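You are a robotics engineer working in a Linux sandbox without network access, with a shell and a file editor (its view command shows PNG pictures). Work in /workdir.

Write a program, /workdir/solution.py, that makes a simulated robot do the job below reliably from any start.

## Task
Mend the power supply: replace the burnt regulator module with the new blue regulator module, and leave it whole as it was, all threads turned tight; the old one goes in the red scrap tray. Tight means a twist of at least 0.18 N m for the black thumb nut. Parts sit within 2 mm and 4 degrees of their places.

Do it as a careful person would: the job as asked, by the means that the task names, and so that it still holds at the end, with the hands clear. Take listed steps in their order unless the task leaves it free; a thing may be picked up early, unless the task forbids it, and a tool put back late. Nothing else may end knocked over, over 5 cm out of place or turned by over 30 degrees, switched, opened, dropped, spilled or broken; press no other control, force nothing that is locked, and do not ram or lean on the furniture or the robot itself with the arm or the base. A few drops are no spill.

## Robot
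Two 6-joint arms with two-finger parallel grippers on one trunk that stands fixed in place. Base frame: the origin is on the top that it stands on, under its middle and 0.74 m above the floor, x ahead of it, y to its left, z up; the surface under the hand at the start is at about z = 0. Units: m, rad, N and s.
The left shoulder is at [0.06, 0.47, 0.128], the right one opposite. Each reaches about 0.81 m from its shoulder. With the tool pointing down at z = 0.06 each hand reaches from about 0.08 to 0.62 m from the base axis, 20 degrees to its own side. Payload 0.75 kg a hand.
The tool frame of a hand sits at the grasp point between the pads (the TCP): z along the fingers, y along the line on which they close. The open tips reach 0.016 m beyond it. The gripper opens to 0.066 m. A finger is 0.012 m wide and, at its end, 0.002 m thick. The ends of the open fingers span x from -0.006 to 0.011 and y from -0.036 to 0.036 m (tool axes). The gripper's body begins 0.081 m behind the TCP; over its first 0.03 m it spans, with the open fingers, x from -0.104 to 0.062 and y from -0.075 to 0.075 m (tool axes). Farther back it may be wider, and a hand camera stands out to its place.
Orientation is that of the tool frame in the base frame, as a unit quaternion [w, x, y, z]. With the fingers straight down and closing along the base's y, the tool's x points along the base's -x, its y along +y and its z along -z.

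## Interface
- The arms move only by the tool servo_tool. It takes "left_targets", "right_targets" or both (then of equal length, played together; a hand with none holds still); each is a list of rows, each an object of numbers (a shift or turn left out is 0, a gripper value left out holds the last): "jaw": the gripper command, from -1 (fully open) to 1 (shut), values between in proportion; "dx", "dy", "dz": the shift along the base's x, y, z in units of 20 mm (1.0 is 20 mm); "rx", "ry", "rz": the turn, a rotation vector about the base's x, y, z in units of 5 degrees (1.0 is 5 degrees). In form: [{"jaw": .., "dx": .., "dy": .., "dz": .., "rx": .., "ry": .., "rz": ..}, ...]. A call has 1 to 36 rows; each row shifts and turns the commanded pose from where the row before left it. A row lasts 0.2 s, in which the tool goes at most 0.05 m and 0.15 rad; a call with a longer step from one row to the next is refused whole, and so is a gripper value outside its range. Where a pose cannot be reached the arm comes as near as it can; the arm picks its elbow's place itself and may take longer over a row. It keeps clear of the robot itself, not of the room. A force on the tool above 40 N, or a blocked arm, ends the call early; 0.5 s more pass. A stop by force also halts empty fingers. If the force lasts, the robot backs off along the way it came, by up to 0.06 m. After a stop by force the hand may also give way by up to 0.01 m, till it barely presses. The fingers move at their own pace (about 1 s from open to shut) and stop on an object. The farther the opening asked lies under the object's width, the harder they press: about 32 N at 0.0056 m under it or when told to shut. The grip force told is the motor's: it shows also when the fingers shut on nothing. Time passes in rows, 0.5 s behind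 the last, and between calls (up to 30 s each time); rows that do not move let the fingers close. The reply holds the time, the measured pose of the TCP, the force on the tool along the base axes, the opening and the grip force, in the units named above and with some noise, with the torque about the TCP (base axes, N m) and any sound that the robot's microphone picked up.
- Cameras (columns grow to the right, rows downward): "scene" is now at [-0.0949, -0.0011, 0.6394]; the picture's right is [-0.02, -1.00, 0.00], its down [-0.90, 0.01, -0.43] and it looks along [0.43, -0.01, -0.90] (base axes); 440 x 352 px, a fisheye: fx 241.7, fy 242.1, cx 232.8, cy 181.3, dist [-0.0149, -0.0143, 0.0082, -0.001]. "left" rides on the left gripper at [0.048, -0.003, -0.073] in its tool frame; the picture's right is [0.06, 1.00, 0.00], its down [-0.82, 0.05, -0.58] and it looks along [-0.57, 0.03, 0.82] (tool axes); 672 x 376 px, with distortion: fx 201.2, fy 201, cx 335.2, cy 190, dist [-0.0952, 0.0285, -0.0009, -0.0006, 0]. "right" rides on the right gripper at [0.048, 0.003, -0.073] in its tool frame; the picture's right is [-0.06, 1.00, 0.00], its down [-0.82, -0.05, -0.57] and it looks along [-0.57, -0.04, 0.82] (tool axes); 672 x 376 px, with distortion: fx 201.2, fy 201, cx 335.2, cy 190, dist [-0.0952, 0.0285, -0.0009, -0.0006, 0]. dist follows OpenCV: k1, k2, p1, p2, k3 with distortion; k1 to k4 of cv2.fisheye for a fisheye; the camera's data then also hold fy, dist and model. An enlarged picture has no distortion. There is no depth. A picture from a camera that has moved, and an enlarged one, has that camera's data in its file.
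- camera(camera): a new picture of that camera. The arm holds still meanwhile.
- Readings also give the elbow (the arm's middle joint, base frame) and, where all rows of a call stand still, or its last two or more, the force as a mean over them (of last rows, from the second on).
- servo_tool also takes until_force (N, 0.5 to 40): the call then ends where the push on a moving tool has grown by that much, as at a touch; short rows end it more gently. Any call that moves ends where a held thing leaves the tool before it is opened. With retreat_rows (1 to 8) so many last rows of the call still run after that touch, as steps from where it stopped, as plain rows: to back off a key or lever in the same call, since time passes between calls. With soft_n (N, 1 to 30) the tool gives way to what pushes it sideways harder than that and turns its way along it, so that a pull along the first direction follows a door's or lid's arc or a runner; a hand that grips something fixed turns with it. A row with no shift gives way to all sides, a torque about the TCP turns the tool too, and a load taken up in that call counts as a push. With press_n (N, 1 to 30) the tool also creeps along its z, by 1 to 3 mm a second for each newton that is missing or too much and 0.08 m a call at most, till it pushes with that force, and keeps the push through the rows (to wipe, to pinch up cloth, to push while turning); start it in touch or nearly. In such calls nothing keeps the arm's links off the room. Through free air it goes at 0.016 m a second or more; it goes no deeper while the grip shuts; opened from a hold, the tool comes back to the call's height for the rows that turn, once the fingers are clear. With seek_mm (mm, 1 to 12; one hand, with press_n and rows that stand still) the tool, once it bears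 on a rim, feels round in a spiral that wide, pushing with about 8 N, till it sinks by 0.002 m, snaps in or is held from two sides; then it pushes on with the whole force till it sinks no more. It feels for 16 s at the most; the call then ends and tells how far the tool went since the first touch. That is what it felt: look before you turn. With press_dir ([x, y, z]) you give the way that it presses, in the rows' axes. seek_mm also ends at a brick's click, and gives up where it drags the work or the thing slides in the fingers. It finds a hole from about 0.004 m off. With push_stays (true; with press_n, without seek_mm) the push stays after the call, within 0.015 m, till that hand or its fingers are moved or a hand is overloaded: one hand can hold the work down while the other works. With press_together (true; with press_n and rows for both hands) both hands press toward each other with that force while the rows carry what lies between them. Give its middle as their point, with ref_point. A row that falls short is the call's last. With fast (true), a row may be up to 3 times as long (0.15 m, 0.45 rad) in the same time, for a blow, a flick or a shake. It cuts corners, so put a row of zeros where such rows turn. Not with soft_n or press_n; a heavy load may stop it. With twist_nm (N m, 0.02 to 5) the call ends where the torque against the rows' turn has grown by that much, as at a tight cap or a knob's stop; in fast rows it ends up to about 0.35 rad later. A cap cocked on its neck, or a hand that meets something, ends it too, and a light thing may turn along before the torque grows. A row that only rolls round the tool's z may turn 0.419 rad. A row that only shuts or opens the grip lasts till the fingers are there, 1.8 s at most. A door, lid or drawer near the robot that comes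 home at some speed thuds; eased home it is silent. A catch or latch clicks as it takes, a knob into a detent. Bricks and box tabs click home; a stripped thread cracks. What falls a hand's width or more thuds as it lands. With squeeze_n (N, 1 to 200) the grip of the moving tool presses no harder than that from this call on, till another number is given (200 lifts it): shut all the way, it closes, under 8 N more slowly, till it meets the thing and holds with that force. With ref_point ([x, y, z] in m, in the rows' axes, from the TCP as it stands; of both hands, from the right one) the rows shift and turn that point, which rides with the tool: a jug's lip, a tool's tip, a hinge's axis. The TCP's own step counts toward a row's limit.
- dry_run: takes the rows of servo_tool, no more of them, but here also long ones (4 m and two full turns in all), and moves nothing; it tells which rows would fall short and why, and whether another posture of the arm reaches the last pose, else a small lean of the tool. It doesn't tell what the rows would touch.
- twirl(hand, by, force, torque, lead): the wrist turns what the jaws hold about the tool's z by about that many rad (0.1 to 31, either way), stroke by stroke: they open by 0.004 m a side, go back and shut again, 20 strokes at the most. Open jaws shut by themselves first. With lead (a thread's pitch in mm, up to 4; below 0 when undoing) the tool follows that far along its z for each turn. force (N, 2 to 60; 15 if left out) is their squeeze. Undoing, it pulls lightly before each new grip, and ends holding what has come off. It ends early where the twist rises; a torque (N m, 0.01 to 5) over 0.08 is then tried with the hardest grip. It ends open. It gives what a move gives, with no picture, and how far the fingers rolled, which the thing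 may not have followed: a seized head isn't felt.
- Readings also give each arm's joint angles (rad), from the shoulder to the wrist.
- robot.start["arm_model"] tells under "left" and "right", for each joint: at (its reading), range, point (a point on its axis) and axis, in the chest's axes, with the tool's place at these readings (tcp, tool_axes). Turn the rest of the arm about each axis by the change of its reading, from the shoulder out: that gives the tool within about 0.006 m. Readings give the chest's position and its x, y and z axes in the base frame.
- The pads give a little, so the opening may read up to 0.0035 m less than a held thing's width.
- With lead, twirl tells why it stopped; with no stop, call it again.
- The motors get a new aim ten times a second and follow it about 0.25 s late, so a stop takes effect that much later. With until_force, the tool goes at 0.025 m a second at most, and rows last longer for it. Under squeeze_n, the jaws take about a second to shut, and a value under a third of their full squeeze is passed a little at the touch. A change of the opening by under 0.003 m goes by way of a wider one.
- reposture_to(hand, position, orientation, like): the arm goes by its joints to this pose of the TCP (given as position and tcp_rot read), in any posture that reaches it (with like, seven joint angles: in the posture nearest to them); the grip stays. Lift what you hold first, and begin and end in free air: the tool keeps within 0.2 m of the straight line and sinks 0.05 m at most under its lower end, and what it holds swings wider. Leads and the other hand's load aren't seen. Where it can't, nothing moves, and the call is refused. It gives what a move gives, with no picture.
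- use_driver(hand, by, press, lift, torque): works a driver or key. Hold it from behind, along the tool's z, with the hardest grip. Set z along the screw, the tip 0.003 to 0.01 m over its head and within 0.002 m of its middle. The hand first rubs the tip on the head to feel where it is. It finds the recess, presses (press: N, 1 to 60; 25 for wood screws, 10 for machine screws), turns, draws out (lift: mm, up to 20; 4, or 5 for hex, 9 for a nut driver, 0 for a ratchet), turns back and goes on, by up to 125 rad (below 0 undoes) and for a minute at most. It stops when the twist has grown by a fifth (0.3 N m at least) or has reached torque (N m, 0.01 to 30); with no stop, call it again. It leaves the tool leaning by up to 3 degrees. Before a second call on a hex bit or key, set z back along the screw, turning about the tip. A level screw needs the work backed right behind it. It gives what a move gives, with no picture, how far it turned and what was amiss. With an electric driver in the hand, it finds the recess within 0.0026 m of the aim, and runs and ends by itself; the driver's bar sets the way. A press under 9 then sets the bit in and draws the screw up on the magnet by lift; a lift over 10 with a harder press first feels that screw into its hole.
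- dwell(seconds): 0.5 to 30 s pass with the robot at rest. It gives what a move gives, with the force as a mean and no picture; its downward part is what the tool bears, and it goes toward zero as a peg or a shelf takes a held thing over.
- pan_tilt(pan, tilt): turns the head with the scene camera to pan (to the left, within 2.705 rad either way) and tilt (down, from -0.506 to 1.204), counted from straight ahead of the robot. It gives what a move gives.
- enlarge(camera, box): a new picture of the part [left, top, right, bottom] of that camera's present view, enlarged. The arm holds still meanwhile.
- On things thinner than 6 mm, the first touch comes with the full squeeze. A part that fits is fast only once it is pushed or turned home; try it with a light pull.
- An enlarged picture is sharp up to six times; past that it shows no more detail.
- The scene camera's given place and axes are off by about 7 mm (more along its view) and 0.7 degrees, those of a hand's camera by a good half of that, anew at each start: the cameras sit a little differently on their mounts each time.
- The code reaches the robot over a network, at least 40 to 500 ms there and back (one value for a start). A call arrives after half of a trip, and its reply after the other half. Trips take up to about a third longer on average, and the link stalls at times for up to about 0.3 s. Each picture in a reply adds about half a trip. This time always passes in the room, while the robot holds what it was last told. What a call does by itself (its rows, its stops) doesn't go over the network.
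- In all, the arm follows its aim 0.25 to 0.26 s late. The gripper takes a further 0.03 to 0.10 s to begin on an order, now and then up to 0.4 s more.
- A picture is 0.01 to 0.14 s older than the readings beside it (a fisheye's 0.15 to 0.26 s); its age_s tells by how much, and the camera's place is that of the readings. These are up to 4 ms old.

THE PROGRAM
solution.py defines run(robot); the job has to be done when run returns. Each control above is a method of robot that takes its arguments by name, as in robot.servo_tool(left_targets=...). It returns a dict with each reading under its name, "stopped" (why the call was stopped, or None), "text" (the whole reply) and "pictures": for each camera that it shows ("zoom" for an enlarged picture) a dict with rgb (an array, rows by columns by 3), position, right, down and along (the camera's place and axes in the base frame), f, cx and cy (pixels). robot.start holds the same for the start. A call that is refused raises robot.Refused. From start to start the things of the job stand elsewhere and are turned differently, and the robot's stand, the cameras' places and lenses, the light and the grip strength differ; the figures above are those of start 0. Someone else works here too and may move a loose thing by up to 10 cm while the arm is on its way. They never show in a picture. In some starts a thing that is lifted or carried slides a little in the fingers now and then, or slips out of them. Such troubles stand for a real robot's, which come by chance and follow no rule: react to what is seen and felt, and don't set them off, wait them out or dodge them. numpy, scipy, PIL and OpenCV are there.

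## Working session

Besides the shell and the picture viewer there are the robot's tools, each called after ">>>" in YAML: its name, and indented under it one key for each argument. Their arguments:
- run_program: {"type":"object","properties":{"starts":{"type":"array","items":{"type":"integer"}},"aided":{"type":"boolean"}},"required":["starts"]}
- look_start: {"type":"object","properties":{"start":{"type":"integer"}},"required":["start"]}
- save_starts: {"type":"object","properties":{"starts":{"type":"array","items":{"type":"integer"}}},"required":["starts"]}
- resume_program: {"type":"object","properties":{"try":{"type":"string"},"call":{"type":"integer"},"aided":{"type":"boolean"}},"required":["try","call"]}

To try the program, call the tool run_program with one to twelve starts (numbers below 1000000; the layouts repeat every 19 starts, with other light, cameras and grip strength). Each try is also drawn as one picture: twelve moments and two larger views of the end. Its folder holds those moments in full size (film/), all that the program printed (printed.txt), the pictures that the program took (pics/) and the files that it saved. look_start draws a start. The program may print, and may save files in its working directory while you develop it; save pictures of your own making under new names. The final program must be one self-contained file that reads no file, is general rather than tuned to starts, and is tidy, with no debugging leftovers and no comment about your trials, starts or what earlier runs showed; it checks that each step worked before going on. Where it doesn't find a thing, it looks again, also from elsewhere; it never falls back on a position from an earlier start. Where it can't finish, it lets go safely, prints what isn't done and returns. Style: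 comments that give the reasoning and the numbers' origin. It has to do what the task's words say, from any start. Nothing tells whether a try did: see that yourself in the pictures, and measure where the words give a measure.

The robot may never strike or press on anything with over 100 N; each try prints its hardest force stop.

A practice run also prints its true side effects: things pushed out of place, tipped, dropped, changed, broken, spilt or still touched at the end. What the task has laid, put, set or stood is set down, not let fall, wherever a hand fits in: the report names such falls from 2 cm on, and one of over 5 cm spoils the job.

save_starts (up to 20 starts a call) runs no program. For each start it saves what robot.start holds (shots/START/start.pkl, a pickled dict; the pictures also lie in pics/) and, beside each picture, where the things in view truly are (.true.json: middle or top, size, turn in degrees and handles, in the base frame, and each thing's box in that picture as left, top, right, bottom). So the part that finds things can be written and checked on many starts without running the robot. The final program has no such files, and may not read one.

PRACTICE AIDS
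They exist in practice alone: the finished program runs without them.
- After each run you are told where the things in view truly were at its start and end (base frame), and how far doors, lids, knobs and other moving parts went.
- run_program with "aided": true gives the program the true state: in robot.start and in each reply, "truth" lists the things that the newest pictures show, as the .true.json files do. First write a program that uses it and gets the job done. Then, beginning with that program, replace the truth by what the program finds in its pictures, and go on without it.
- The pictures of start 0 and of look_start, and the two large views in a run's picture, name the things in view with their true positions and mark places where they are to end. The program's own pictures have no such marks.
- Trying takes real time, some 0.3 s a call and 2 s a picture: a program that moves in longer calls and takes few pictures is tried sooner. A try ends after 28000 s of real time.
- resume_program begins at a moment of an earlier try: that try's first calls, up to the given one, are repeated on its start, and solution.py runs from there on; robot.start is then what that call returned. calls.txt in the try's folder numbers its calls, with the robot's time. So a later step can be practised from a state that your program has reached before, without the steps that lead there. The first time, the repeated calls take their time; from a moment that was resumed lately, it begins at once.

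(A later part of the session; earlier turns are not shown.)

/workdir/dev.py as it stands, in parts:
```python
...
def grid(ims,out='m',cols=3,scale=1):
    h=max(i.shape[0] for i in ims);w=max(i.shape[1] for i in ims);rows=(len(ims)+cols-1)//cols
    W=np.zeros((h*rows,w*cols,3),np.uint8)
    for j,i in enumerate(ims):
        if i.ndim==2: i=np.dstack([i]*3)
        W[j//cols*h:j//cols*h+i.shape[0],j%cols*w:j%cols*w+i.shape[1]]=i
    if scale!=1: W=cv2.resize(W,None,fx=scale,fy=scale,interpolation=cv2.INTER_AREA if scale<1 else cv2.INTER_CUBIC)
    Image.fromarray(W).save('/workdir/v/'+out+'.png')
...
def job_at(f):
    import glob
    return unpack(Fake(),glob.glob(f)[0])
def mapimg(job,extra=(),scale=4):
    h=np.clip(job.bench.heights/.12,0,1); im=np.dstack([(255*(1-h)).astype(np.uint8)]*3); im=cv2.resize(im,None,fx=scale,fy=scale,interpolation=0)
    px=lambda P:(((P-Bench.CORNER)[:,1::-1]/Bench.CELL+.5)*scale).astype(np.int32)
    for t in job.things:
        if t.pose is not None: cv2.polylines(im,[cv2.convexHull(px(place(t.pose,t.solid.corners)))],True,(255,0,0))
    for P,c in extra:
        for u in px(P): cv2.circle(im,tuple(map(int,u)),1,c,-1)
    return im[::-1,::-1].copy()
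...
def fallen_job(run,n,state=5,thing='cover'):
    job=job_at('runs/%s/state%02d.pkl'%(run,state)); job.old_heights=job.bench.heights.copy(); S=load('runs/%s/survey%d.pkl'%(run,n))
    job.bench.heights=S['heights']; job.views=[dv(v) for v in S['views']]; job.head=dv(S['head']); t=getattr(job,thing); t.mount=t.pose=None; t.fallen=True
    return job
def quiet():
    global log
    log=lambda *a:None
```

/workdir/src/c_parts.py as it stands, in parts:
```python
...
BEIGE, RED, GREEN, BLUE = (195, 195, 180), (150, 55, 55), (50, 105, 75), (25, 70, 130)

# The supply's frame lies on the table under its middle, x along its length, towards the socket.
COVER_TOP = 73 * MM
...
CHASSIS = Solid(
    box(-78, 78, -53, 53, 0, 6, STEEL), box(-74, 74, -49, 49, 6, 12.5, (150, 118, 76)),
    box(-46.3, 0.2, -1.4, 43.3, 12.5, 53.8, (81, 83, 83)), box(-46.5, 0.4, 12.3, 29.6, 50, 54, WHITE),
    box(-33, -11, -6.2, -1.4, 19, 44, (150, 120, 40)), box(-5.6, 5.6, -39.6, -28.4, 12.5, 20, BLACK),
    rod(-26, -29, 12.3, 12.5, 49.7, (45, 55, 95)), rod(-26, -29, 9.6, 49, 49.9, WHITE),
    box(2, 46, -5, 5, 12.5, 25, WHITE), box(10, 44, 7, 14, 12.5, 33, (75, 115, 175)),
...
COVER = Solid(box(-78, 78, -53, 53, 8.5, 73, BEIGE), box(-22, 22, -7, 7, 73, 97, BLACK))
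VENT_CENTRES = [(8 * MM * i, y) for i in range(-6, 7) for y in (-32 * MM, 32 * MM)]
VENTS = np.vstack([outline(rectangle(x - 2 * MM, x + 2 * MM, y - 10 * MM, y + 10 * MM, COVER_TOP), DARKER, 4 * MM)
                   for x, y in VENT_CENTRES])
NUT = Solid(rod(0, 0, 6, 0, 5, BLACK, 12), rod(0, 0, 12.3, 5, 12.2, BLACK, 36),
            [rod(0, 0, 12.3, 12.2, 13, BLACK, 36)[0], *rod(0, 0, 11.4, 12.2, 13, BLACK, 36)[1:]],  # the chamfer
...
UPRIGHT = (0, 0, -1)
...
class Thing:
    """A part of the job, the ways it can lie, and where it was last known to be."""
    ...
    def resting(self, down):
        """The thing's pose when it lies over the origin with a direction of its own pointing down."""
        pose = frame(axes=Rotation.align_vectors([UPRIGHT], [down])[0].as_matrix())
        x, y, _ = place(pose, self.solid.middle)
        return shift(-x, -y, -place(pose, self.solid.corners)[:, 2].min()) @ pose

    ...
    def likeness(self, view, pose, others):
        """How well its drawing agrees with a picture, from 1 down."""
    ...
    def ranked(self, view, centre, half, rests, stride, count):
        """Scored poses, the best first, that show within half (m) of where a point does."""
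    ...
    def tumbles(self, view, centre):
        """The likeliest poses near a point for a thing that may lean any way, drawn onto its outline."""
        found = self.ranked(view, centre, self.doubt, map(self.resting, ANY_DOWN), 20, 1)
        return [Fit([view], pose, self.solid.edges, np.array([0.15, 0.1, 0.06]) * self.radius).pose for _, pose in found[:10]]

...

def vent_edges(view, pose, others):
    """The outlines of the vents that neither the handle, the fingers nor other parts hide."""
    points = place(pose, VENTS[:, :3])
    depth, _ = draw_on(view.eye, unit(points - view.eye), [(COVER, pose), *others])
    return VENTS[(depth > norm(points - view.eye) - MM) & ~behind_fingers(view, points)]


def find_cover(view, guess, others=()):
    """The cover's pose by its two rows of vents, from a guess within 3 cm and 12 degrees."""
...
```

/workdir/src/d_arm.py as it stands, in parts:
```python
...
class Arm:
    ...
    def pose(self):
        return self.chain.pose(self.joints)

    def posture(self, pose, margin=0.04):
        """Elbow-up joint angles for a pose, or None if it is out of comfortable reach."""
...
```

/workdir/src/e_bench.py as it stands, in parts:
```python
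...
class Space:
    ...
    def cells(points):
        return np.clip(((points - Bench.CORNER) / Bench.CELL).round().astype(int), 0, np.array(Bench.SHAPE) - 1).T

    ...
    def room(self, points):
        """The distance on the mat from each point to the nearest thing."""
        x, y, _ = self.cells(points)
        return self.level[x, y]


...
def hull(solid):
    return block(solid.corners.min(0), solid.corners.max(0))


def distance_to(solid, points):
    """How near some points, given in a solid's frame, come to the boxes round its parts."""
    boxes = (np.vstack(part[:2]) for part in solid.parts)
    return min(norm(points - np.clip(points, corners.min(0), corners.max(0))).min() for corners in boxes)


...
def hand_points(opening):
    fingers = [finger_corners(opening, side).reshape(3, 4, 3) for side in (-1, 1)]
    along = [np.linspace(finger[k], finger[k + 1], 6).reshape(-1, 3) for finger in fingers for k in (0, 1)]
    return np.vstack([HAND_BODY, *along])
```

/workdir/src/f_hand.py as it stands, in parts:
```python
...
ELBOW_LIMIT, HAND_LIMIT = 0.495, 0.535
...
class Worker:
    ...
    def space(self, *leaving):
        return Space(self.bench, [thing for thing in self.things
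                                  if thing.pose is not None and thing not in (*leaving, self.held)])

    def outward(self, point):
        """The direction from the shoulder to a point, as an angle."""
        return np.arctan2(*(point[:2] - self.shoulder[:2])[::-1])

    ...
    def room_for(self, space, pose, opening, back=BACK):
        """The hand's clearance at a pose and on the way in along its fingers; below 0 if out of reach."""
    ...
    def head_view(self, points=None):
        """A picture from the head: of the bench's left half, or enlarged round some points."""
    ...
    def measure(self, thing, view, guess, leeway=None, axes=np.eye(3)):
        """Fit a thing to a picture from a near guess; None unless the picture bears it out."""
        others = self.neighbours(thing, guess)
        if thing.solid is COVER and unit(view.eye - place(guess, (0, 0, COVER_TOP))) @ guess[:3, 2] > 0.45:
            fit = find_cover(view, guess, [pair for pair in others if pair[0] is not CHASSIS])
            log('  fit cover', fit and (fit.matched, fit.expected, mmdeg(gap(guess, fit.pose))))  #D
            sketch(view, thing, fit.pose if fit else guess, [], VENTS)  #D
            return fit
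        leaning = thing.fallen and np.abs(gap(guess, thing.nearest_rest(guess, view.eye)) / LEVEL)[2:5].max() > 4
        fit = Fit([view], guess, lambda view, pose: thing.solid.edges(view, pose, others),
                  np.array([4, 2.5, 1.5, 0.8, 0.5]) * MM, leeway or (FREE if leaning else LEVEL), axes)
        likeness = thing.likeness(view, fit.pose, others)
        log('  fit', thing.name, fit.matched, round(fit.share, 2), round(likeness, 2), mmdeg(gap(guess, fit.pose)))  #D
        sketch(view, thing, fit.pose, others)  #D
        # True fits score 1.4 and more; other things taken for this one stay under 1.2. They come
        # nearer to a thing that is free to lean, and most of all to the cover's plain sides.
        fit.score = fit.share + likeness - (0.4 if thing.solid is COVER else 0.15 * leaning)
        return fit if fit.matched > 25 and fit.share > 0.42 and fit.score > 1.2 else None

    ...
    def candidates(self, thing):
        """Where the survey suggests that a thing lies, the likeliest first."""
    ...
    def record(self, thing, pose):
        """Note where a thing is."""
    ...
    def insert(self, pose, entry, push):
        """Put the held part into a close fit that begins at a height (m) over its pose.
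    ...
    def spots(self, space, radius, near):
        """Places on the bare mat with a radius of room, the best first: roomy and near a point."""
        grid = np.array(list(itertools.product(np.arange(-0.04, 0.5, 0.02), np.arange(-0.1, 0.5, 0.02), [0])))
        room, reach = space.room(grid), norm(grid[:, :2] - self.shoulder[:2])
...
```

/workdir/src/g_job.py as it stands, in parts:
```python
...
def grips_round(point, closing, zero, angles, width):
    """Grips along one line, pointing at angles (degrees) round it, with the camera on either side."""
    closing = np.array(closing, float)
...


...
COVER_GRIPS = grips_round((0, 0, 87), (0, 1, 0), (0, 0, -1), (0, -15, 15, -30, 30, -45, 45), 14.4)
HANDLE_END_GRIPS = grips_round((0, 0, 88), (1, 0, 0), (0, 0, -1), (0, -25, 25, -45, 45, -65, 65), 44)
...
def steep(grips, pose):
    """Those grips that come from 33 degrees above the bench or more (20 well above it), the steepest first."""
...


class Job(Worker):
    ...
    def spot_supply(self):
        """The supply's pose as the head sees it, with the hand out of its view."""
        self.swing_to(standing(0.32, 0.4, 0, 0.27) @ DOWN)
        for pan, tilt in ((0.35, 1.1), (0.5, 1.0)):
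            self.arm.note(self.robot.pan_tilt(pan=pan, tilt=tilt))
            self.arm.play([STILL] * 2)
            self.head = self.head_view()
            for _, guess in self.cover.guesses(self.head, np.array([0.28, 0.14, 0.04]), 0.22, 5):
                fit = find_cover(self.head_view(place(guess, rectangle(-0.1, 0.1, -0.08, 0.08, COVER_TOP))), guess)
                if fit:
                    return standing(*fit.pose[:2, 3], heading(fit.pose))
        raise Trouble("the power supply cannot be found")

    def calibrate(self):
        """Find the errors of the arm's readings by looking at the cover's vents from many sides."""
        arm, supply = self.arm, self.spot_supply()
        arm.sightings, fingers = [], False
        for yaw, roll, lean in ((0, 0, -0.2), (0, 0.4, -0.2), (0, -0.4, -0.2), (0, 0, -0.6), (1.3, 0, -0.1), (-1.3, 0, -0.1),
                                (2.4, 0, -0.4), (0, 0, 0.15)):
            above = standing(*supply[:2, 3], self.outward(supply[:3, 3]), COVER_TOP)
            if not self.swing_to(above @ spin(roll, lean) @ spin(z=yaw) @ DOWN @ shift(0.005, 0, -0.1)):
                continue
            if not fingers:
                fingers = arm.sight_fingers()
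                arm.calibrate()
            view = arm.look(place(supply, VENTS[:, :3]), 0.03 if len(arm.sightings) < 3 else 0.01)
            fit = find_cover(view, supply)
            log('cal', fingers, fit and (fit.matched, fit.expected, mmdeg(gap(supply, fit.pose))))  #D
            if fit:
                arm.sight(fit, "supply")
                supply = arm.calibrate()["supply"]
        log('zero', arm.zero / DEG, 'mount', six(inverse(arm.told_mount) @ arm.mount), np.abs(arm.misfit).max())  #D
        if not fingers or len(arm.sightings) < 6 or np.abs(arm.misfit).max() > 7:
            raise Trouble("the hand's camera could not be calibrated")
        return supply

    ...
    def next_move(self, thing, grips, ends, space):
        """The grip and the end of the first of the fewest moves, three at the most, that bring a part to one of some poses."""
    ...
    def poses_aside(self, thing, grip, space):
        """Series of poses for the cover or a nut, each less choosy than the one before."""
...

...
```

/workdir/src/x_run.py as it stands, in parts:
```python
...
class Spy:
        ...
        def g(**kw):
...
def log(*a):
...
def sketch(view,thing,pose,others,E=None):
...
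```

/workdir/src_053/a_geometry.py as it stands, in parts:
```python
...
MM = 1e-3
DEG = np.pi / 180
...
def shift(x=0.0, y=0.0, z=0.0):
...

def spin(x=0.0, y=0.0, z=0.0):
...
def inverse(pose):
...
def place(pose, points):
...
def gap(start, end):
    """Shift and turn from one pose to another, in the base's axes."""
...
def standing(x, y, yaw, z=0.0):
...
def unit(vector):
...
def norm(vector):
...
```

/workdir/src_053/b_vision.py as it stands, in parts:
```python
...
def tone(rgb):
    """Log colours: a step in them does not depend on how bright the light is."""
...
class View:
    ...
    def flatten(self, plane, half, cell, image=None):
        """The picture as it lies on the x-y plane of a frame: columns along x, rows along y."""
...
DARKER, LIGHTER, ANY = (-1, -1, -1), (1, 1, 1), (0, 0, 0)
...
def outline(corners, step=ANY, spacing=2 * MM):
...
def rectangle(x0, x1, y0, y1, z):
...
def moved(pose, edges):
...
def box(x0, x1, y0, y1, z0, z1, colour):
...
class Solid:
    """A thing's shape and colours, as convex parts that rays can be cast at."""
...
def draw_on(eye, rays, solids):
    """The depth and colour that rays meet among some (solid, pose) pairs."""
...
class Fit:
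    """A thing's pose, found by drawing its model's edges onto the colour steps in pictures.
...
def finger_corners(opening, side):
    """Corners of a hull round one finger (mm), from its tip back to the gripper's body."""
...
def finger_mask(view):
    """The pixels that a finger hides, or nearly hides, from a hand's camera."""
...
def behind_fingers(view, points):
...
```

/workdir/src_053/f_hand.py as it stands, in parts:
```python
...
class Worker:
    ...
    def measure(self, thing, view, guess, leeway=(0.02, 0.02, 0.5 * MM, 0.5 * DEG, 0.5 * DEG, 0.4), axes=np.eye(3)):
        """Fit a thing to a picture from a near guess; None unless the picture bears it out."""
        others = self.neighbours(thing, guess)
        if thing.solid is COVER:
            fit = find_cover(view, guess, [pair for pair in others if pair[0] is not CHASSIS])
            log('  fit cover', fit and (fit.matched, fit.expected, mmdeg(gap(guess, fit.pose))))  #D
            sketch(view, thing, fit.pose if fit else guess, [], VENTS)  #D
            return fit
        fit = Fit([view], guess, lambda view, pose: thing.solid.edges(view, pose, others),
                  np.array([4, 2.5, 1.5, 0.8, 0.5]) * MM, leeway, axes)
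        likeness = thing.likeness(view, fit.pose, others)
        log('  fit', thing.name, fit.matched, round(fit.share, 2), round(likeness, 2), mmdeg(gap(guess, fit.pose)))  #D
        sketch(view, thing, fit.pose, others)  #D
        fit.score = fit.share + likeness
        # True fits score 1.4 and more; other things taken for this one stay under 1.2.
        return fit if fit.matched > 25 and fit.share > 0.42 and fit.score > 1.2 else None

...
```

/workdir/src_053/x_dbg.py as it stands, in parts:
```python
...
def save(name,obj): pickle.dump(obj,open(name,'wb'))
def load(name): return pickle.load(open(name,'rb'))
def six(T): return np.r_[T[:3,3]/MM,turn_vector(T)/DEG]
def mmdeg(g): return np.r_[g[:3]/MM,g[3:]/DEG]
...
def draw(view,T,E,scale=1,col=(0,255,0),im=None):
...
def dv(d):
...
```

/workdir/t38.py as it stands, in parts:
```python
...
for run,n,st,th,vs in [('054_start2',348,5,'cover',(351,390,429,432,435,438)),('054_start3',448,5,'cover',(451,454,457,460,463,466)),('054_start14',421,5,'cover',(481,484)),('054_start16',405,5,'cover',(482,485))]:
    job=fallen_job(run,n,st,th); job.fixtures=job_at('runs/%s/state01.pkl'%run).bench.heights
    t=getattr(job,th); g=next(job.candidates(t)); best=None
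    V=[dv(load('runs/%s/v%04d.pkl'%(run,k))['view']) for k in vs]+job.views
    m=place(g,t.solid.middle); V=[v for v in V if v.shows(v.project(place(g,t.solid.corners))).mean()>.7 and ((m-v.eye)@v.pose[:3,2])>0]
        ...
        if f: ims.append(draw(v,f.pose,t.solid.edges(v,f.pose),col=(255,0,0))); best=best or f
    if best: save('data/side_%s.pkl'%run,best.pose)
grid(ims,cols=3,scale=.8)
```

View /workdir/v/m.png

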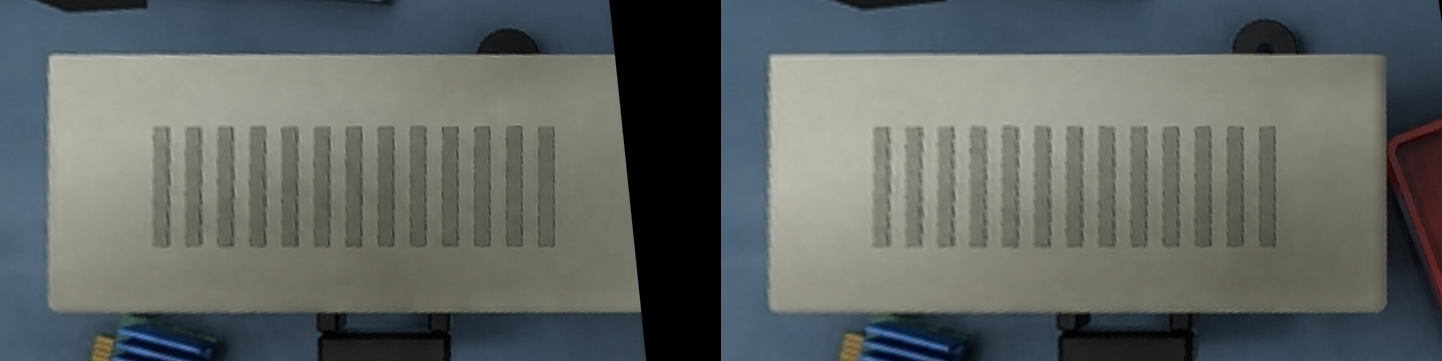

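```bash
cd /workdir; grep -n "VENT" src/[a-w]_*.py | cut -c1-140; cat > /tmp/e.py <<'E'
import sys; sys.path.insert(0,'/workdir'); from R import Ed
r=Ed('c_parts')
r.span('VENT_CENTRES = ','NUT = Solid','''TOP_VENTS = Grille(shift(z=COVER_TOP), (-32, 32), 10)
SIDE_VENTS = Grille(shift(0, 53 * MM, 41.5 * MM) @ spin(x=-np.pi / 2), (0,), 15)
''')
r('''# The supply's frame lies''','''
class Grille:
    """Rows of 13 vents, 4 mm wide and 8 mm apart, on the x-y plane of a frame on the cover."""

    def __init__(self, face, rows, half_length):
        self.face, self.pattern, outlines = face, np.zeros((91, 117), np.float32), []
        for x, y in itertools.product(range(-48, 49, 8), rows):
            self.pattern[45 + y - half_length:46 + y + half_length, 56 + x:61 + x] = 1
            outlines.append(outline(rectangle(x - 2, x + 2, y - half_length, y + half_length, 0) * MM, DARKER, 4 * MM))
        self.outlines = moved(face, np.vstack(outlines))

    def facing(self, view, pose):
        face = pose @ self.face
        return unit(view.eye - face[:3, 3]) @ face[:3, 2]

    def edges(self, view, pose, others):
        """The outlines that neither the cover itself, the fingers nor other parts hide."""
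        points = place(pose, self.outlines[:, :3])
        depth, _ = draw_on(view.eye, unit(points - view.eye), [(COVER, pose), *others])
        return self.outlines[(depth > norm(points - view.eye) - MM) & ~behind_fingers(view, points)]

    def find(self, view, guess, others=()):
        """The cover's pose by these vents, from a guess within 3 cm and 12 degrees; None if they are not there."""
        best, image = (-1, None), np.where(finger_mask(view), 0, tone(view.rgb).mean(2))
        for yaw in np.arange(-12, 13, 3) * DEG:
            plane = guess @ self.face @ spin(z=yaw)
            grey = view.flatten(plane, (0.1, 0.085), MM, image)
            dents = cv2.morphologyEx(grey, cv2.MORPH_BLACKHAT, np.ones((1, 9), np.uint8))
            dents = np.where(dents < 0.7, np.minimum(dents, 0.2), 0).astype(np.float32)
            _, score, _, (x, y) = cv2.minMaxLoc(cv2.matchTemplate(dents, self.pattern, cv2.TM_CCOEFF_NORMED))
            if score > best[0]:
                best = (score, plane @ shift((x - 42) * MM, (y - 40) * MM) @ inverse(self.face))

        def fit_from(starts, *reaches):
            fits = [Fit([view], start, lambda view, pose: self.edges(view, pose, others), np.array(reaches) * MM)
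                    for start in starts]
            return max(fits, key=lambda fit: 2 * fit.matched - fit.expected)

        fit = fit_from((best[1], guess), 3, 2, 1)
        for span in (5, 1):  # the pattern repeats, so try its neighbours too
            fit = fit_from([fit.pose @ shift(k * 8 * MM) for k in range(-span, span + 1)], 1, 0.5)
        return fit if fit.share > 0.85 and fit.matched > 100 else None


# The supply's frame lies''')
r.span('def vent_edges(view',None,'''def find_cover(view, guess, others):
    """The cover's pose by the vents on its top or, if that is turned away, on its side."""
    if TOP_VENTS.facing(view, guess) > 0.45:
        return TOP_VENTS.find(view, guess, others)
    turned = spin(z=np.pi * (SIDE_VENTS.facing(view, guess) < 0))
    fit = SIDE_VENTS.facing(view, guess @ turned) > 0.45 and SIDE_VENTS.find(view, guess @ turned, others)
    if not fit:
        return None

    def edges(view, pose):
        return np.vstack([SIDE_VENTS.edges(view, pose, others), COVER.edges(view, pose, others)])

    # One row of vents tells neither how the cover leans nor on which hand its top lies; its outline does.
    starts = [fit.pose @ SIDE_VENTS.face @ spin(z=flip) @ spin(x=lean) @ inverse(SIDE_VENTS.face)
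              for flip in (0, np.pi) for lean in (0, -0.15, 0.15)]
    fit = max((Fit([view], start, edges, np.array([3, 1.5, 0.8, 0.5]) * MM) for start in starts),
              key=lambda fit: 3 * fit.matched - 2 * fit.expected)
    fit.pose = fit.pose @ turned
    return fit
''')
r=Ed('f_hand')
r.span('''        if thing.solid is COVER and unit(view.eye''','''        leaning = thing.fallen''','''        if thing.solid is COVER:
            fit = find_cover(view, guess, [pair for pair in others if pair[0] is not CHASSIS])
            log('  fit cover', fit and (fit.matched, fit.expected, mmdeg(gap(guess, fit.pose))))  #D
            sketch(view, thing, fit.pose if fit else guess, [], TOP_VENTS.outlines)  #D
            if fit:
                fit.score = fit.share + thing.likeness(view, fit.pose, others)
            return fit
''')
r('''        # True fits score 1.4 and more; other things taken for this one stay under 1.2. They come
        # nearer to a thing that is free to lean, and most of all to the cover's plain sides.
        fit.score = fit.share + likeness - (0.4 if thing.solid is COVER else 0.15 * leaning)''','''        # True fits score 1.4 and more; other things taken for this one stay under 1.2, or 1.35 if it may lean.
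        fit.score = fit.share + likeness - 0.15 * leaning''')
r=Ed('g_job')
r('fit = find_cover(self.head_view(place(guess, rectangle(-0.1, 0.1, -0.08, 0.08, COVER_TOP))), guess)','fit = TOP_VENTS.find(self.head_view(place(guess, rectangle(-0.1, 0.1, -0.08, 0.08, COVER_TOP))), guess)')
r('place(supply, VENTS[:, :3])','place(supply, TOP_VENTS.outlines[:, :3])')
r('fit = find_cover(view, supply)','fit = TOP_VENTS.find(view, supply)')
E
python3 /tmp/e.py; python3 t38.py
```

```text
src/c_parts.py:22:VENT_CENTRES = [(8 * MM * i, y) for i in range(-6, 7) for y in (-32 * MM, 32 * MM)]
src/c_parts.py:23:VENTS = np.vstack([outline(rectangle(x - 2 * MM, x + 2 * MM, y - 10 * MM, y + 10 * MM, COVER_TOP), DARKER, 4 * MM)
src/c_parts.py:24:                   for x, y in VENT_CENTRES])
src/c_parts.py:146:    points = place(pose, VENTS[:, :3])
src/c_parts.py:148:    return VENTS[(depth > norm(points - view.eye) - MM) & ~behind_fingers(view, points)]
src/c_parts.py:154:    for x, y in np.round(np.array(VENT_CENTRES) / MM).astype(int):
src/f_hand.py:234:            sketch(view, thing, fit.pose if fit else guess, [], VENTS)  #D
src/g_job.py:121:            view = arm.look(place(supply, VENTS[:, :3]), 0.03 if len(arm.sightings) < 3 else 0.01)
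054_start2 1284 (0.93, np.float32(1.74), array([159.68, 157.59,  71.64,  84.31, -36.97, -27.39]), array([ 0.11,  0.99, -0.02])) 8.1
054_start2 1029 (0.97, np.float32(1.78), array([161.18, 156.83,  70.19,  83.62, -38.12, -26.84]), array([ 0.13,  0.99, -0.01])) 7.3
054_start2 763 (0.96, np.float32(1.78), array([177.24, 152.98,  64.01,  83.11, -39.39, -26.97]), array([ 0.14,  0.99, -0.01])) 7.3
054_start3 1072 (0.88, np.float32(1.52), array([341.99, 125.44,  72.81, -61.88,  59.05, -52.43]), array([-0.2 , -0.97,  0.14])) 7.2
054_start3 1054 None 7.7
054_start3 1017 (0.94, np.float32(1.8), array([336.68, 129.77,  67.4 ,  70.  ,  69.71,  91.44]), array([0.23, 0.97, 0.08])) 8.3
054_start14 1197 None 7.9
054_start14 1054 None 6.4
054_start14 1006 None 6.6
054_start16 1249 (0.95, np.float32(1.77), array([303.04, 157.68,  53.9 ,  73.43,  63.01,  63.16]), array([ 0.01,  1.  , -0.  ])) 9.6
054_start16 1175 (0.96, np.float32(1.76), array([303.11, 157.34,  53.7 ,  73.18,  63.04,  63.09]), array([ 0.,  1., -0.])) 9.3
054_start16 1095 None 6.5
```

View /workdir/v/m.png

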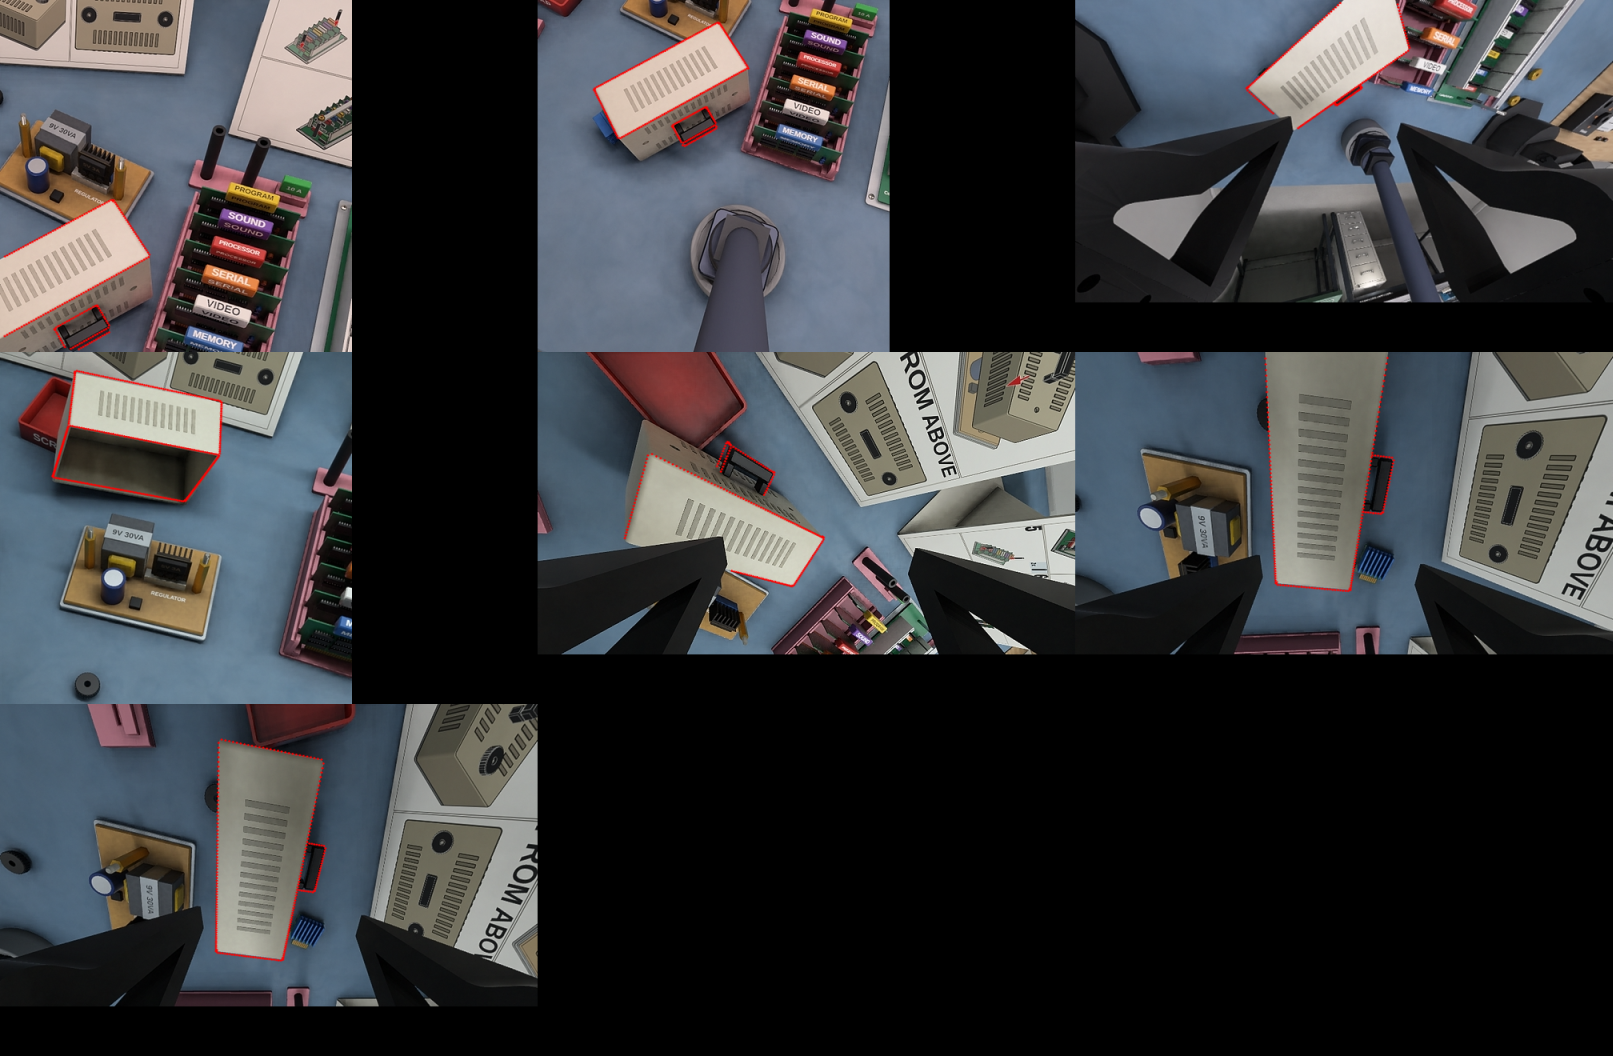

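```bash
cd /workdir; cat > t40.py <<'E'
from dev import *
import time
quiet()
run='054_start14'; job=fallen_job(run,421); job.fixtures=job_at('runs/%s/state01.pkl'%run).bench.heights; t=job.cover; g=next(job.candidates(t)); ims=[]
for k in (481,484):
    v=dv(load('runs/%s/v%04d.pkl'%(run,k))['view']); T=t.tumbles(v,place(g,t.solid.middle))
    for P in T[:3]: ims.append(draw(v,P,t.solid.edges(v,P),col=(255,0,0)))
    print([(round(TOP_VENTS.facing(v,P),2),round(SIDE_VENTS.facing(v,P),2)) for P in T])
grid(ims,scale=.7)
for s,n in ((2,348),(3,448),(16,405)):
    run='054_start%d'%s; job=fallen_job(run,n); t=job.cover; P=load('data/side_%s.pkl'%run); job.record(t,P); sp=job.space(t); grips=COVER_GRIPS+HANDLE_END_GRIPS
    print(s,[(grips.index(g),round(job.room_for(sp,t.pose@g.pose,g.opening)*1e3)) for g in steep(grips,t.pose)])
    t0=time.time()
    for ends in (list(itertools.islice(p,40)) for p in job.poses_aside(t,grips[0],sp)):
        m=job.next_move(t,grips,ends,sp); print(len(ends),m and (grips.index(m[0]),six(m[1])),time.time()-t0)
        if m: break
E
python3 t40.py
```

```text
[(np.float64(-0.18), np.float64(0.97)), (np.float64(-0.94), np.float64(-0.07)), (np.float64(-0.98), np.float64(-0.01)), (np.float64(-0.98), np.float64(0.04)), (np.float64(0.99), np.float64(-0.14)), (np.float64(-0.95), np.float64(0.06)), (np.float64(-0.99), np.float64(-0.14)), (np.float64(-0.96), np.float64(0.02)), (np.float64(0.94), np.float64(-0.02)), (np.float64(-0.98), np.float64(0.02))]
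[(np.float64(0.64), np.float64(-0.71)), (np.float64(0.62), np.float64(-0.73)), (np.float64(0.73), np.float64(-0.68)), (np.float64(0.69), np.float64(-0.69)), (np.float64(0.89), np.float64(-0.42)), (np.float64(-0.9), np.float64(-0.33)), (np.float64(-0.91), np.float64(-0.09)), (np.float64(0.98), np.float64(-0.23)), (np.float64(-0.07), np.float64(-0.58)), (np.float64(0.88), np.float64(-0.17))]
2 [(24, 0), (25, 0), (20, 0), (21, 0), (16, 0), (17, 0)]
19 None 0.3436412811279297
40 None 0.7920539379119873
40 None 1.2335708141326904
3 [(26, -1000), (27, -1000), (22, -1000), (23, 0), (18, 0), (19, 0)]
17 None 0.32134366035461426
40 None 0.7638669013977051
40 None 1.257129430770874
16 [(26, -1000), (27, 0), (22, 0), (23, 0), (18, 0), (19, 0)]
15 None 0.3147926330566406
30 None 0.7620089054107666
40 None 1.3289263248443604
```

View /workdir/v/m.png

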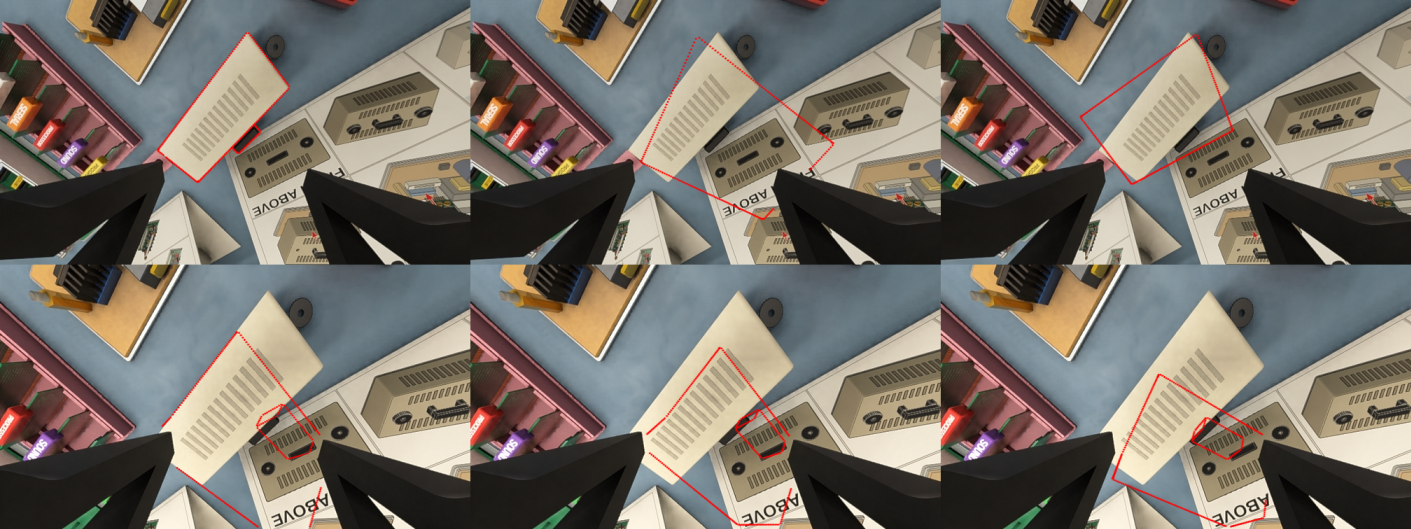

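```bash
cd /workdir; cat > t41.py <<'E'
from dev import *
quiet()
run='054_start14'; job=fallen_job(run,421); job.fixtures=job_at('runs/%s/state01.pkl'%run).bench.heights; t=job.cover; g=next(job.candidates(t)); ims=[]
v=dv(load('runs/%s/v%04d.pkl'%(run,481))['view']); T=t.tumbles(v,place(g,t.solid.middle))[0]
for k in (-8,0,8):
    f=Fit([v],T@shift(k*MM),lambda v,p:SIDE_VENTS.edges(v,p,()),np.array([3,2,1,.5])*MM); print(f.matched,f.expected,v.f/norm(T[:3,3]-v.eye))
save('data/side_%s.pkl'%run,T)
for s,n in ((2,348),(3,448),(16,405),(14,421)):
    run='054_start%d'%s; job=fallen_job(run,n); t=job.cover; P=load('data/side_%s.pkl'%run); job.record(t,P); sp=job.space(t); grips=COVER_GRIPS+HANDLE_END_GRIPS
    for g in steep(grips,t.pose)[:2]:
        pts=place(t.pose@g.pose,hand_points(g.opening)); x,y,z=sp.cells(pts); bad=sp.field[z,x,y]<1
        ims.append(mapimg(job,[(pts,(0,160,0)),(pts[bad],(255,0,255))],3)[:450,100:550]); print(s,bad.sum(),pts[bad][:,2].round(2)[::8],job.arm.posture(t.pose@g.pose))
grid(ims,cols=4,scale=.8)
E
python3 t41.py
```

```text
216 234 946.2817679380777
234 234 946.2817679380777
216 234 946.2817679380777
2 223 [0.15 0.12 0.14 0.11 0.16 0.12 0.16 0.12 0.17 0.13 0.17 0.18 0.18 0.19 0.21 0.22 0.25 0.16 0.19 0.23 0.25 0.27 0.25 0.28 0.27 0.29 0.29 0.29] [ 1.65  0.38  1.63 -0.35  1.45 -0.52]
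2 102 [0.14 0.3  0.29 0.29 0.26 0.28 0.25 0.23 0.23 0.24 0.25 0.26 0.26] [ 1.64  0.36  1.65 -0.35  1.45  2.62]
3 0 [] None
3 0 [] [0.67 0.8  0.81 0.13 1.86 0.99]
16 0 [] [ 0.68  0.73  1.07  0.22  1.72 -2.61]
16 1 [0.1] [0.68 0.75 1.03 0.22 1.74 0.53]
14 18 [0.1  0.1  0.08] [ 0.57  0.78  0.97  0.26  1.73 -2.44]
14 74 [0.11 0.13 0.09 0.14 0.1  0.14 0.15 0.11 0.06 0.08] [0.56 0.81 0.94 0.26 1.74 0.7 ]
```

View /workdir/v/m.png

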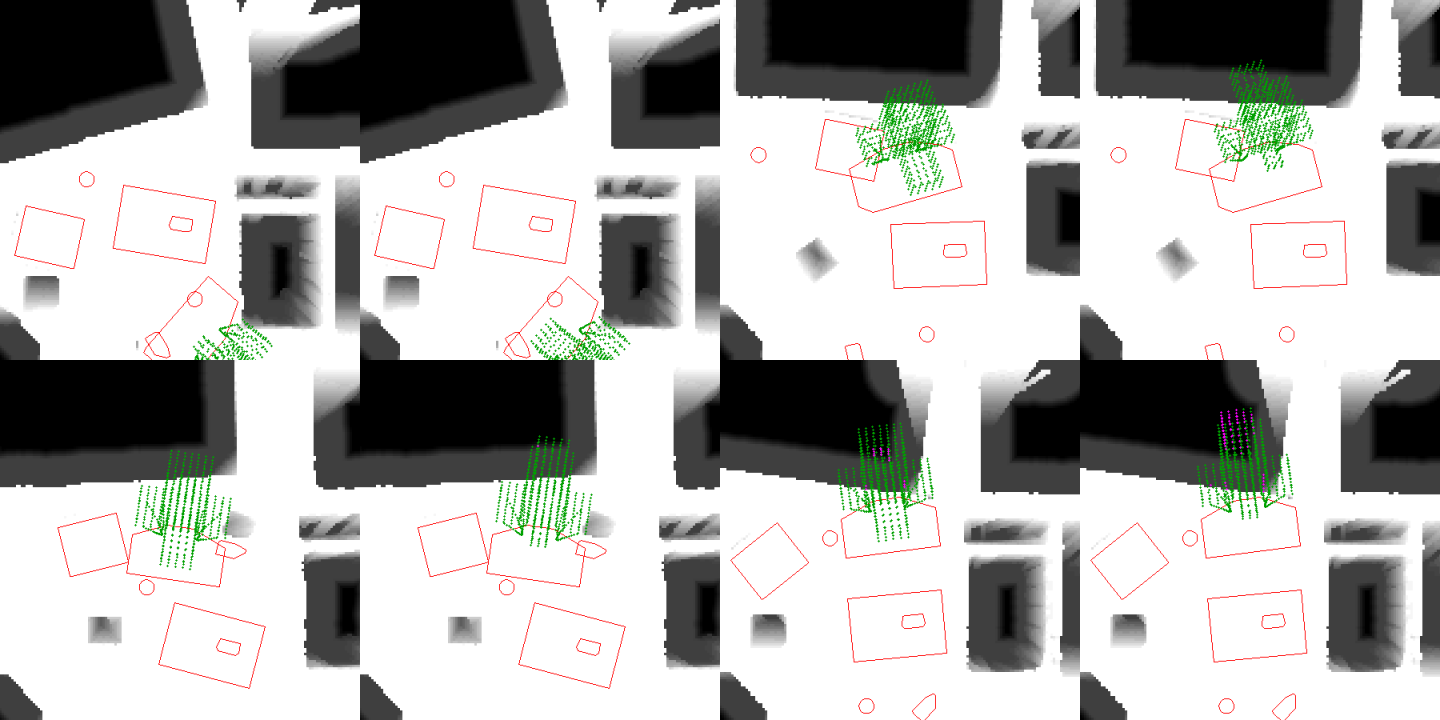

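```bash
cd /workdir; cat > /tmp/e.py <<'E'
import sys; sys.path.insert(0,'/workdir'); from R import Ed
r=Ed('c_parts')
r('''    def __init__(self, name, solid, downs=(UPRIGHT,), symmetry=1):
        self.name, self.solid, self.symmetry = name, solid, symmetry
        self.rests = [self.resting(down) for down in downs]
''','''    def __init__(self, name, solid, downs=(UPRIGHT,), symmetry=1, after_a_fall=()):
        self.name, self.solid, self.symmetry = name, solid, symmetry
        self.rests = [self.resting(down) for down in (*downs, *after_a_fall)]
        self.usual_rests = self.rests[:len(downs)]
''')
r('''self.ranked(view, centre, half, self.rests, 12, count):''','''self.ranked(view, centre, half, self.rests if self.fallen else self.usual_rests, 12, count):''')
r=Ed('g_job')
r('''Thing("the cover", COVER, symmetry=2)''','''Thing("the cover", COVER, symmetry=2, after_a_fall=((0, 1, 0), (0, -1, 0)))''')
r('''grips_round((0, 0, 88), (1, 0, 0), (0, 0, -1), (0, -25, 25, -45, 45, -65, 65), 44)''','''grips_round((0, 0, 90), (1, 0, 0), (0, 0, -1), (0, -25, 25, -45, 45, -65, 65, -85, 85), 44)''')
r('''        spots = self.spots(space, thing.radius + 0.028, thing.pose[:3, 3])[:48:6]
        stages = [standing(*spot[:2], self.outward(spot) + yaw) @ rest
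                  for spot, rest, yaw in itertools.product(spots, thing.rests[:3], np.arange(8) * np.pi / 4)]
''','''        spots, points = self.spots(space, 0.06, thing.pose[:3, 3])[:48:6], hull(thing.solid)
        stages = [standing(*spot[:2], self.outward(spot) + yaw) @ rest
                  for spot, rest, yaw in itertools.product(spots, thing.rests[:3], np.arange(8) * np.pi / 4)]
        stages = [stage for stage in stages if space.room(place(stage, points)).min() > 0.012]
''')
E
python3 /tmp/e.py; cat >> t40.py <<'E'
E
sed -i 's/((2,348),(3,448),(16,405))/((2,348),(3,448),(16,405),(14,421))/' t40.py; python3 t40.py | tail -n +3; python3 t38.py; python3 - <<'E'
import sys; sys.path.insert(0,'/workdir')
from dev import *
print(finger_corners(.058,1)/MM)
for g in HANDLE_END_GRIPS[10:]:
    P=place(g.pose,hand_points(g.opening)); print(round(distance_to(Solid(box(-78,78,-53,53,8.5,73,BEIGE)),P)/MM,1),end=' ')
E
```

```text
2 [(28, 0), (29, 13), (24, 0), (25, 0), (20, 0), (21, 0), (16, 0), (17, 0)]
19 (29, array([-89.86, 197.21,  53.  ,  77.25,  55.06,  55.06])) 0.9799432754516602
3 [(30, 40), (31, 40), (26, -1000), (27, -1000), (22, -1000), (23, 0), (18, 0), (19, 0)]
17 (31, array([ 378.35,  532.72,   53.  ,   -1.97,  126.38, -126.38])) 0.5951416492462158
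16 [(30, 36), (31, 36), (26, -1000), (27, 0), (22, 0), (23, 0), (18, 0), (19, 0)]
15 (30, array([398.52, 496.04,  53.  , -43.2 , -99.58,  99.58])) 0.643444299697876
14 [(30, 6), (31, 0), (26, 0), (27, 0), (22, 0), (23, 0), (18, 0), (19, 0)]
0 None 0.04513669013977051
0 None 0.12363433837890625
21 (30, array([-51.79, 170.02,  53.  , -63.75,  77.27, -77.27])) 0.5700294971466064
054_start2 1284 (0.95, np.float32(1.81), array([162.95, 158.96,  69.73,  85.62, -38.46, -26.56]), array([ 0.12,  0.99, -0.05])) 1.3
054_start2 1029 (0.97, np.float32(1.78), array([ 161.11,  156.88,   70.18,  -47.  , -103.32,  106.97]), array([-0.13, -0.99, -0.01])) 1.4
054_start2 763 (0.96, np.float32(1.78), array([177.23, 152.98,  64.01,  83.11, -39.39, -26.97]), array([ 0.14,  0.99, -0.01])) 1.4
054_start3 1072 (0.88, np.float32(1.52), array([341.99, 125.44,  72.81, -61.88,  59.05, -52.43]), array([-0.2 , -0.97,  0.14])) 8.1
054_start3 1054 None 7.9
054_start3 1017 (0.94, np.float32(1.8), array([336.68, 129.77,  67.41,  69.99,  69.71,  91.44]), array([0.23, 0.97, 0.08])) 7.4
054_start14 1197 None 8.0
054_start14 1054 None 6.8
054_start14 1006 None 6.7
054_start16 1249 (0.95, np.float32(1.77), array([303.04, 157.68,  53.9 ,  73.43,  63.01,  63.16]), array([ 0.01,  1.  , -0.  ])) 1.6
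054_start16 1175 (0.96, np.float32(1.76), array([303.11, 157.34,  53.7 ,  73.18,  63.04,  63.09]), array([ 0.,  1., -0.])) 1.7
054_start16 1095 None 6.5
[[ -2.   28.7  17. ]
 [ -2.   31.   17. ]
 [  9.   28.7  17. ]
 [  9.   31.   17. ]
 [ -9.5  30.   -5. ]
 [ -9.5  41.   -5. ]
 [ 13.5  30.   -5. ]
 [ 13.5  41.   -5. ]
 [-22.   33.  -45. ]
 [-22.   61.  -45. ]
 [ 22.   33.  -45. ]
 [ 22.   61.  -45. ]]
9.1 9.1 9.1 9.1 4.4 0.0 0.0 4.4 
```

```bash
cd /workdir; cat > /tmp/e.py <<'E'
import sys; sys.path.insert(0,'/workdir'); from R import Ed
r=Ed('g_job')
r('''grips_round((0, 0, 90), (1, 0, 0), (0, 0, -1), (0, -25, 25, -45, 45, -65, 65, -85, 85), 44)''','''grips_round((0, 0, 91), (1, 0, 0), (0, 0, -1), (0, -25, 25, -45, 45, -65, 65, -80, 80), 44)''')
r('''if space.room(place(stage, points)).min() > 0.012]''','''if stands_clear(space, place(stage, points), 0.012)]''')
r('''                if (space.room(place(pose, points)).min() > margin and place(pose, points)[:, 1].max() < HAND_LIMIT - 0.01
''','''                if (stands_clear(space, place(pose, points), margin)
''')
r('''class Job(Worker):
''','''def stands_clear(space, points, margin):
    """Whether a thing's points have a margin (m) of bare mat round them."""
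    return space.room(points).min() > margin and points[:, 1].max() < HAND_LIMIT - 0.01


class Job(Worker):
''')
E
python3 /tmp/e.py; python3 t40.py | tail -n +3; grep -a "move \|slipped" runs/039_start2/log.txt runs/050_start5/log.txt runs/054_start8/log.txt | cut -c1-200; grep -ah "\] move " runs/05[034]*/log.txt | awk '{print $4}' | sort | uniq -c
```

```text
2 [(28, 0), (29, 0), (24, 0), (25, 0), (20, 0), (21, 0), (16, 0), (17, 0)]
19 None 2.484139919281006
40 None 5.056238889694214
40 None 7.852454900741577
3 [(30, 40), (31, 40), (26, -1000), (27, -1000), (22, -1000), (23, 0), (18, 0), (19, 0)]
17 (30, array([ 421.47,  512.73,   53.  ,   -1.76, -126.48,  126.48])) 0.5277199745178223
16 [(30, 33), (31, 28), (26, -1000), (27, 0), (22, 0), (23, 0), (18, 0), (19, 0)]
15 (30, array([ 361.76,  512.72,   53.  ,   -2.1 , -126.32,  126.32])) 0.5802106857299805
14 [(30, 4), (31, 0), (26, 0), (27, 0), (22, 0), (23, 0), (18, 0), (19, 0)]
0 None 0.04473137855529785
0 None 0.12478804588317871
21 None 0.9439318180084229
runs/039_start2/log.txt:[79] move 36 0.046 [ 0.66  0.24 -0.71] [-0.23 -0.55 -0.8 ] [0.16 0.14 0.02]
runs/039_start2/log.txt:[95] TROUBLE the new module slipped out of the fingers 6 [' line 1633, in turn_new_module', 'on.py", line 1328, in set_down', 'tion.py", line 1052, in travel', 'solution.py", l
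runs/039_start2/log.txt:[136] move 38 0.046 [ 0.44 -0.42 -0.79] [-0.65 -0.26 -0.72] [0.03 0.12 0.02]
runs/050_start5/log.txt:[82] move 48 0.046 [ 0. -0. -1.] [-0.  0. -1.] [0.43 0.34 0.02]
runs/050_start5/log.txt:[114] move 38 0.046 [ 0.54  0.29 -0.79] [ 0.56 -0.42 -0.72] [0.47 0.38 0.02]
runs/050_start5/log.txt:[128] TROUBLE the new module slipped out of the fingers 7 [' line 1687, in turn_new_module', 'on.py", line 1370, in set_down', 'tion.py", line 1087, in travel', 'solution.py", 
runs/050_start5/log.txt:[169] move 118 0.031 [ 0. -0. -1.] [ 0. -0. -1.] [0.38 0.39 0.01]
runs/050_start5/log.txt:[199] move 141 0.031 [ 0.21  0.79 -0.57] [-0.15  0.67 -0.73] [0.44 0.41 0.02]
runs/054_start8/log.txt:[82] move 48 0.046 [ 0.  0. -1.] [ 0.  0. -1.] [0.13 0.08 0.02]
runs/054_start8/log.txt:[95] TROUBLE the new module slipped out of the fingers 9 [' line 1723, in turn_new_module', 'ion.py", line 1697, in arrange', 'on.py", line 1384, in set_down', 'tion.py", line 
runs/054_start8/log.txt:[136] move 48 0.046 [-0.07  0.09 -0.99] [ 0.  0. -1.] [0.13 0.08 0.02]
runs/054_start8/log.txt:[186] move 192 0.038 [ 0.13  0.1  -0.99] [-0.13 -0.03 -0.99] [0.16 0.1  0.02]
runs/054_start8/log.txt:[213] move 39 0.046 [-0.13  0.59 -0.79] [-0.58 -0.38 -0.72] [0.14 0.08 0.02]
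runs/054_start8/log.txt:[467] TROUBLE the cover slipped out of the fingers 11 ['.py", line 1890, in lift_cover', 'tion.py", line 1734, in settle', 'ion.py", line 1683, in arrange', 'n.py", line 1797, 
runs/054_start8/log.txt:[520] move 0 0.0144 [ 0.01  0.18 -0.98] [ 0.  0. -1.] [ 0.44  0.44 -0.01]
runs/054_start8/log.txt:[532] TROUBLE the cover slipped out of the fingers 10 ['.py", line 1890, in lift_cover', 'tion.py", line 1734, in settle', 'ion.py", line 1697, in arrange', 'on.py", line 1384,
      3 0.0144
      5 0.031
      1 0.034
      9 0.038
     43 0.046
```

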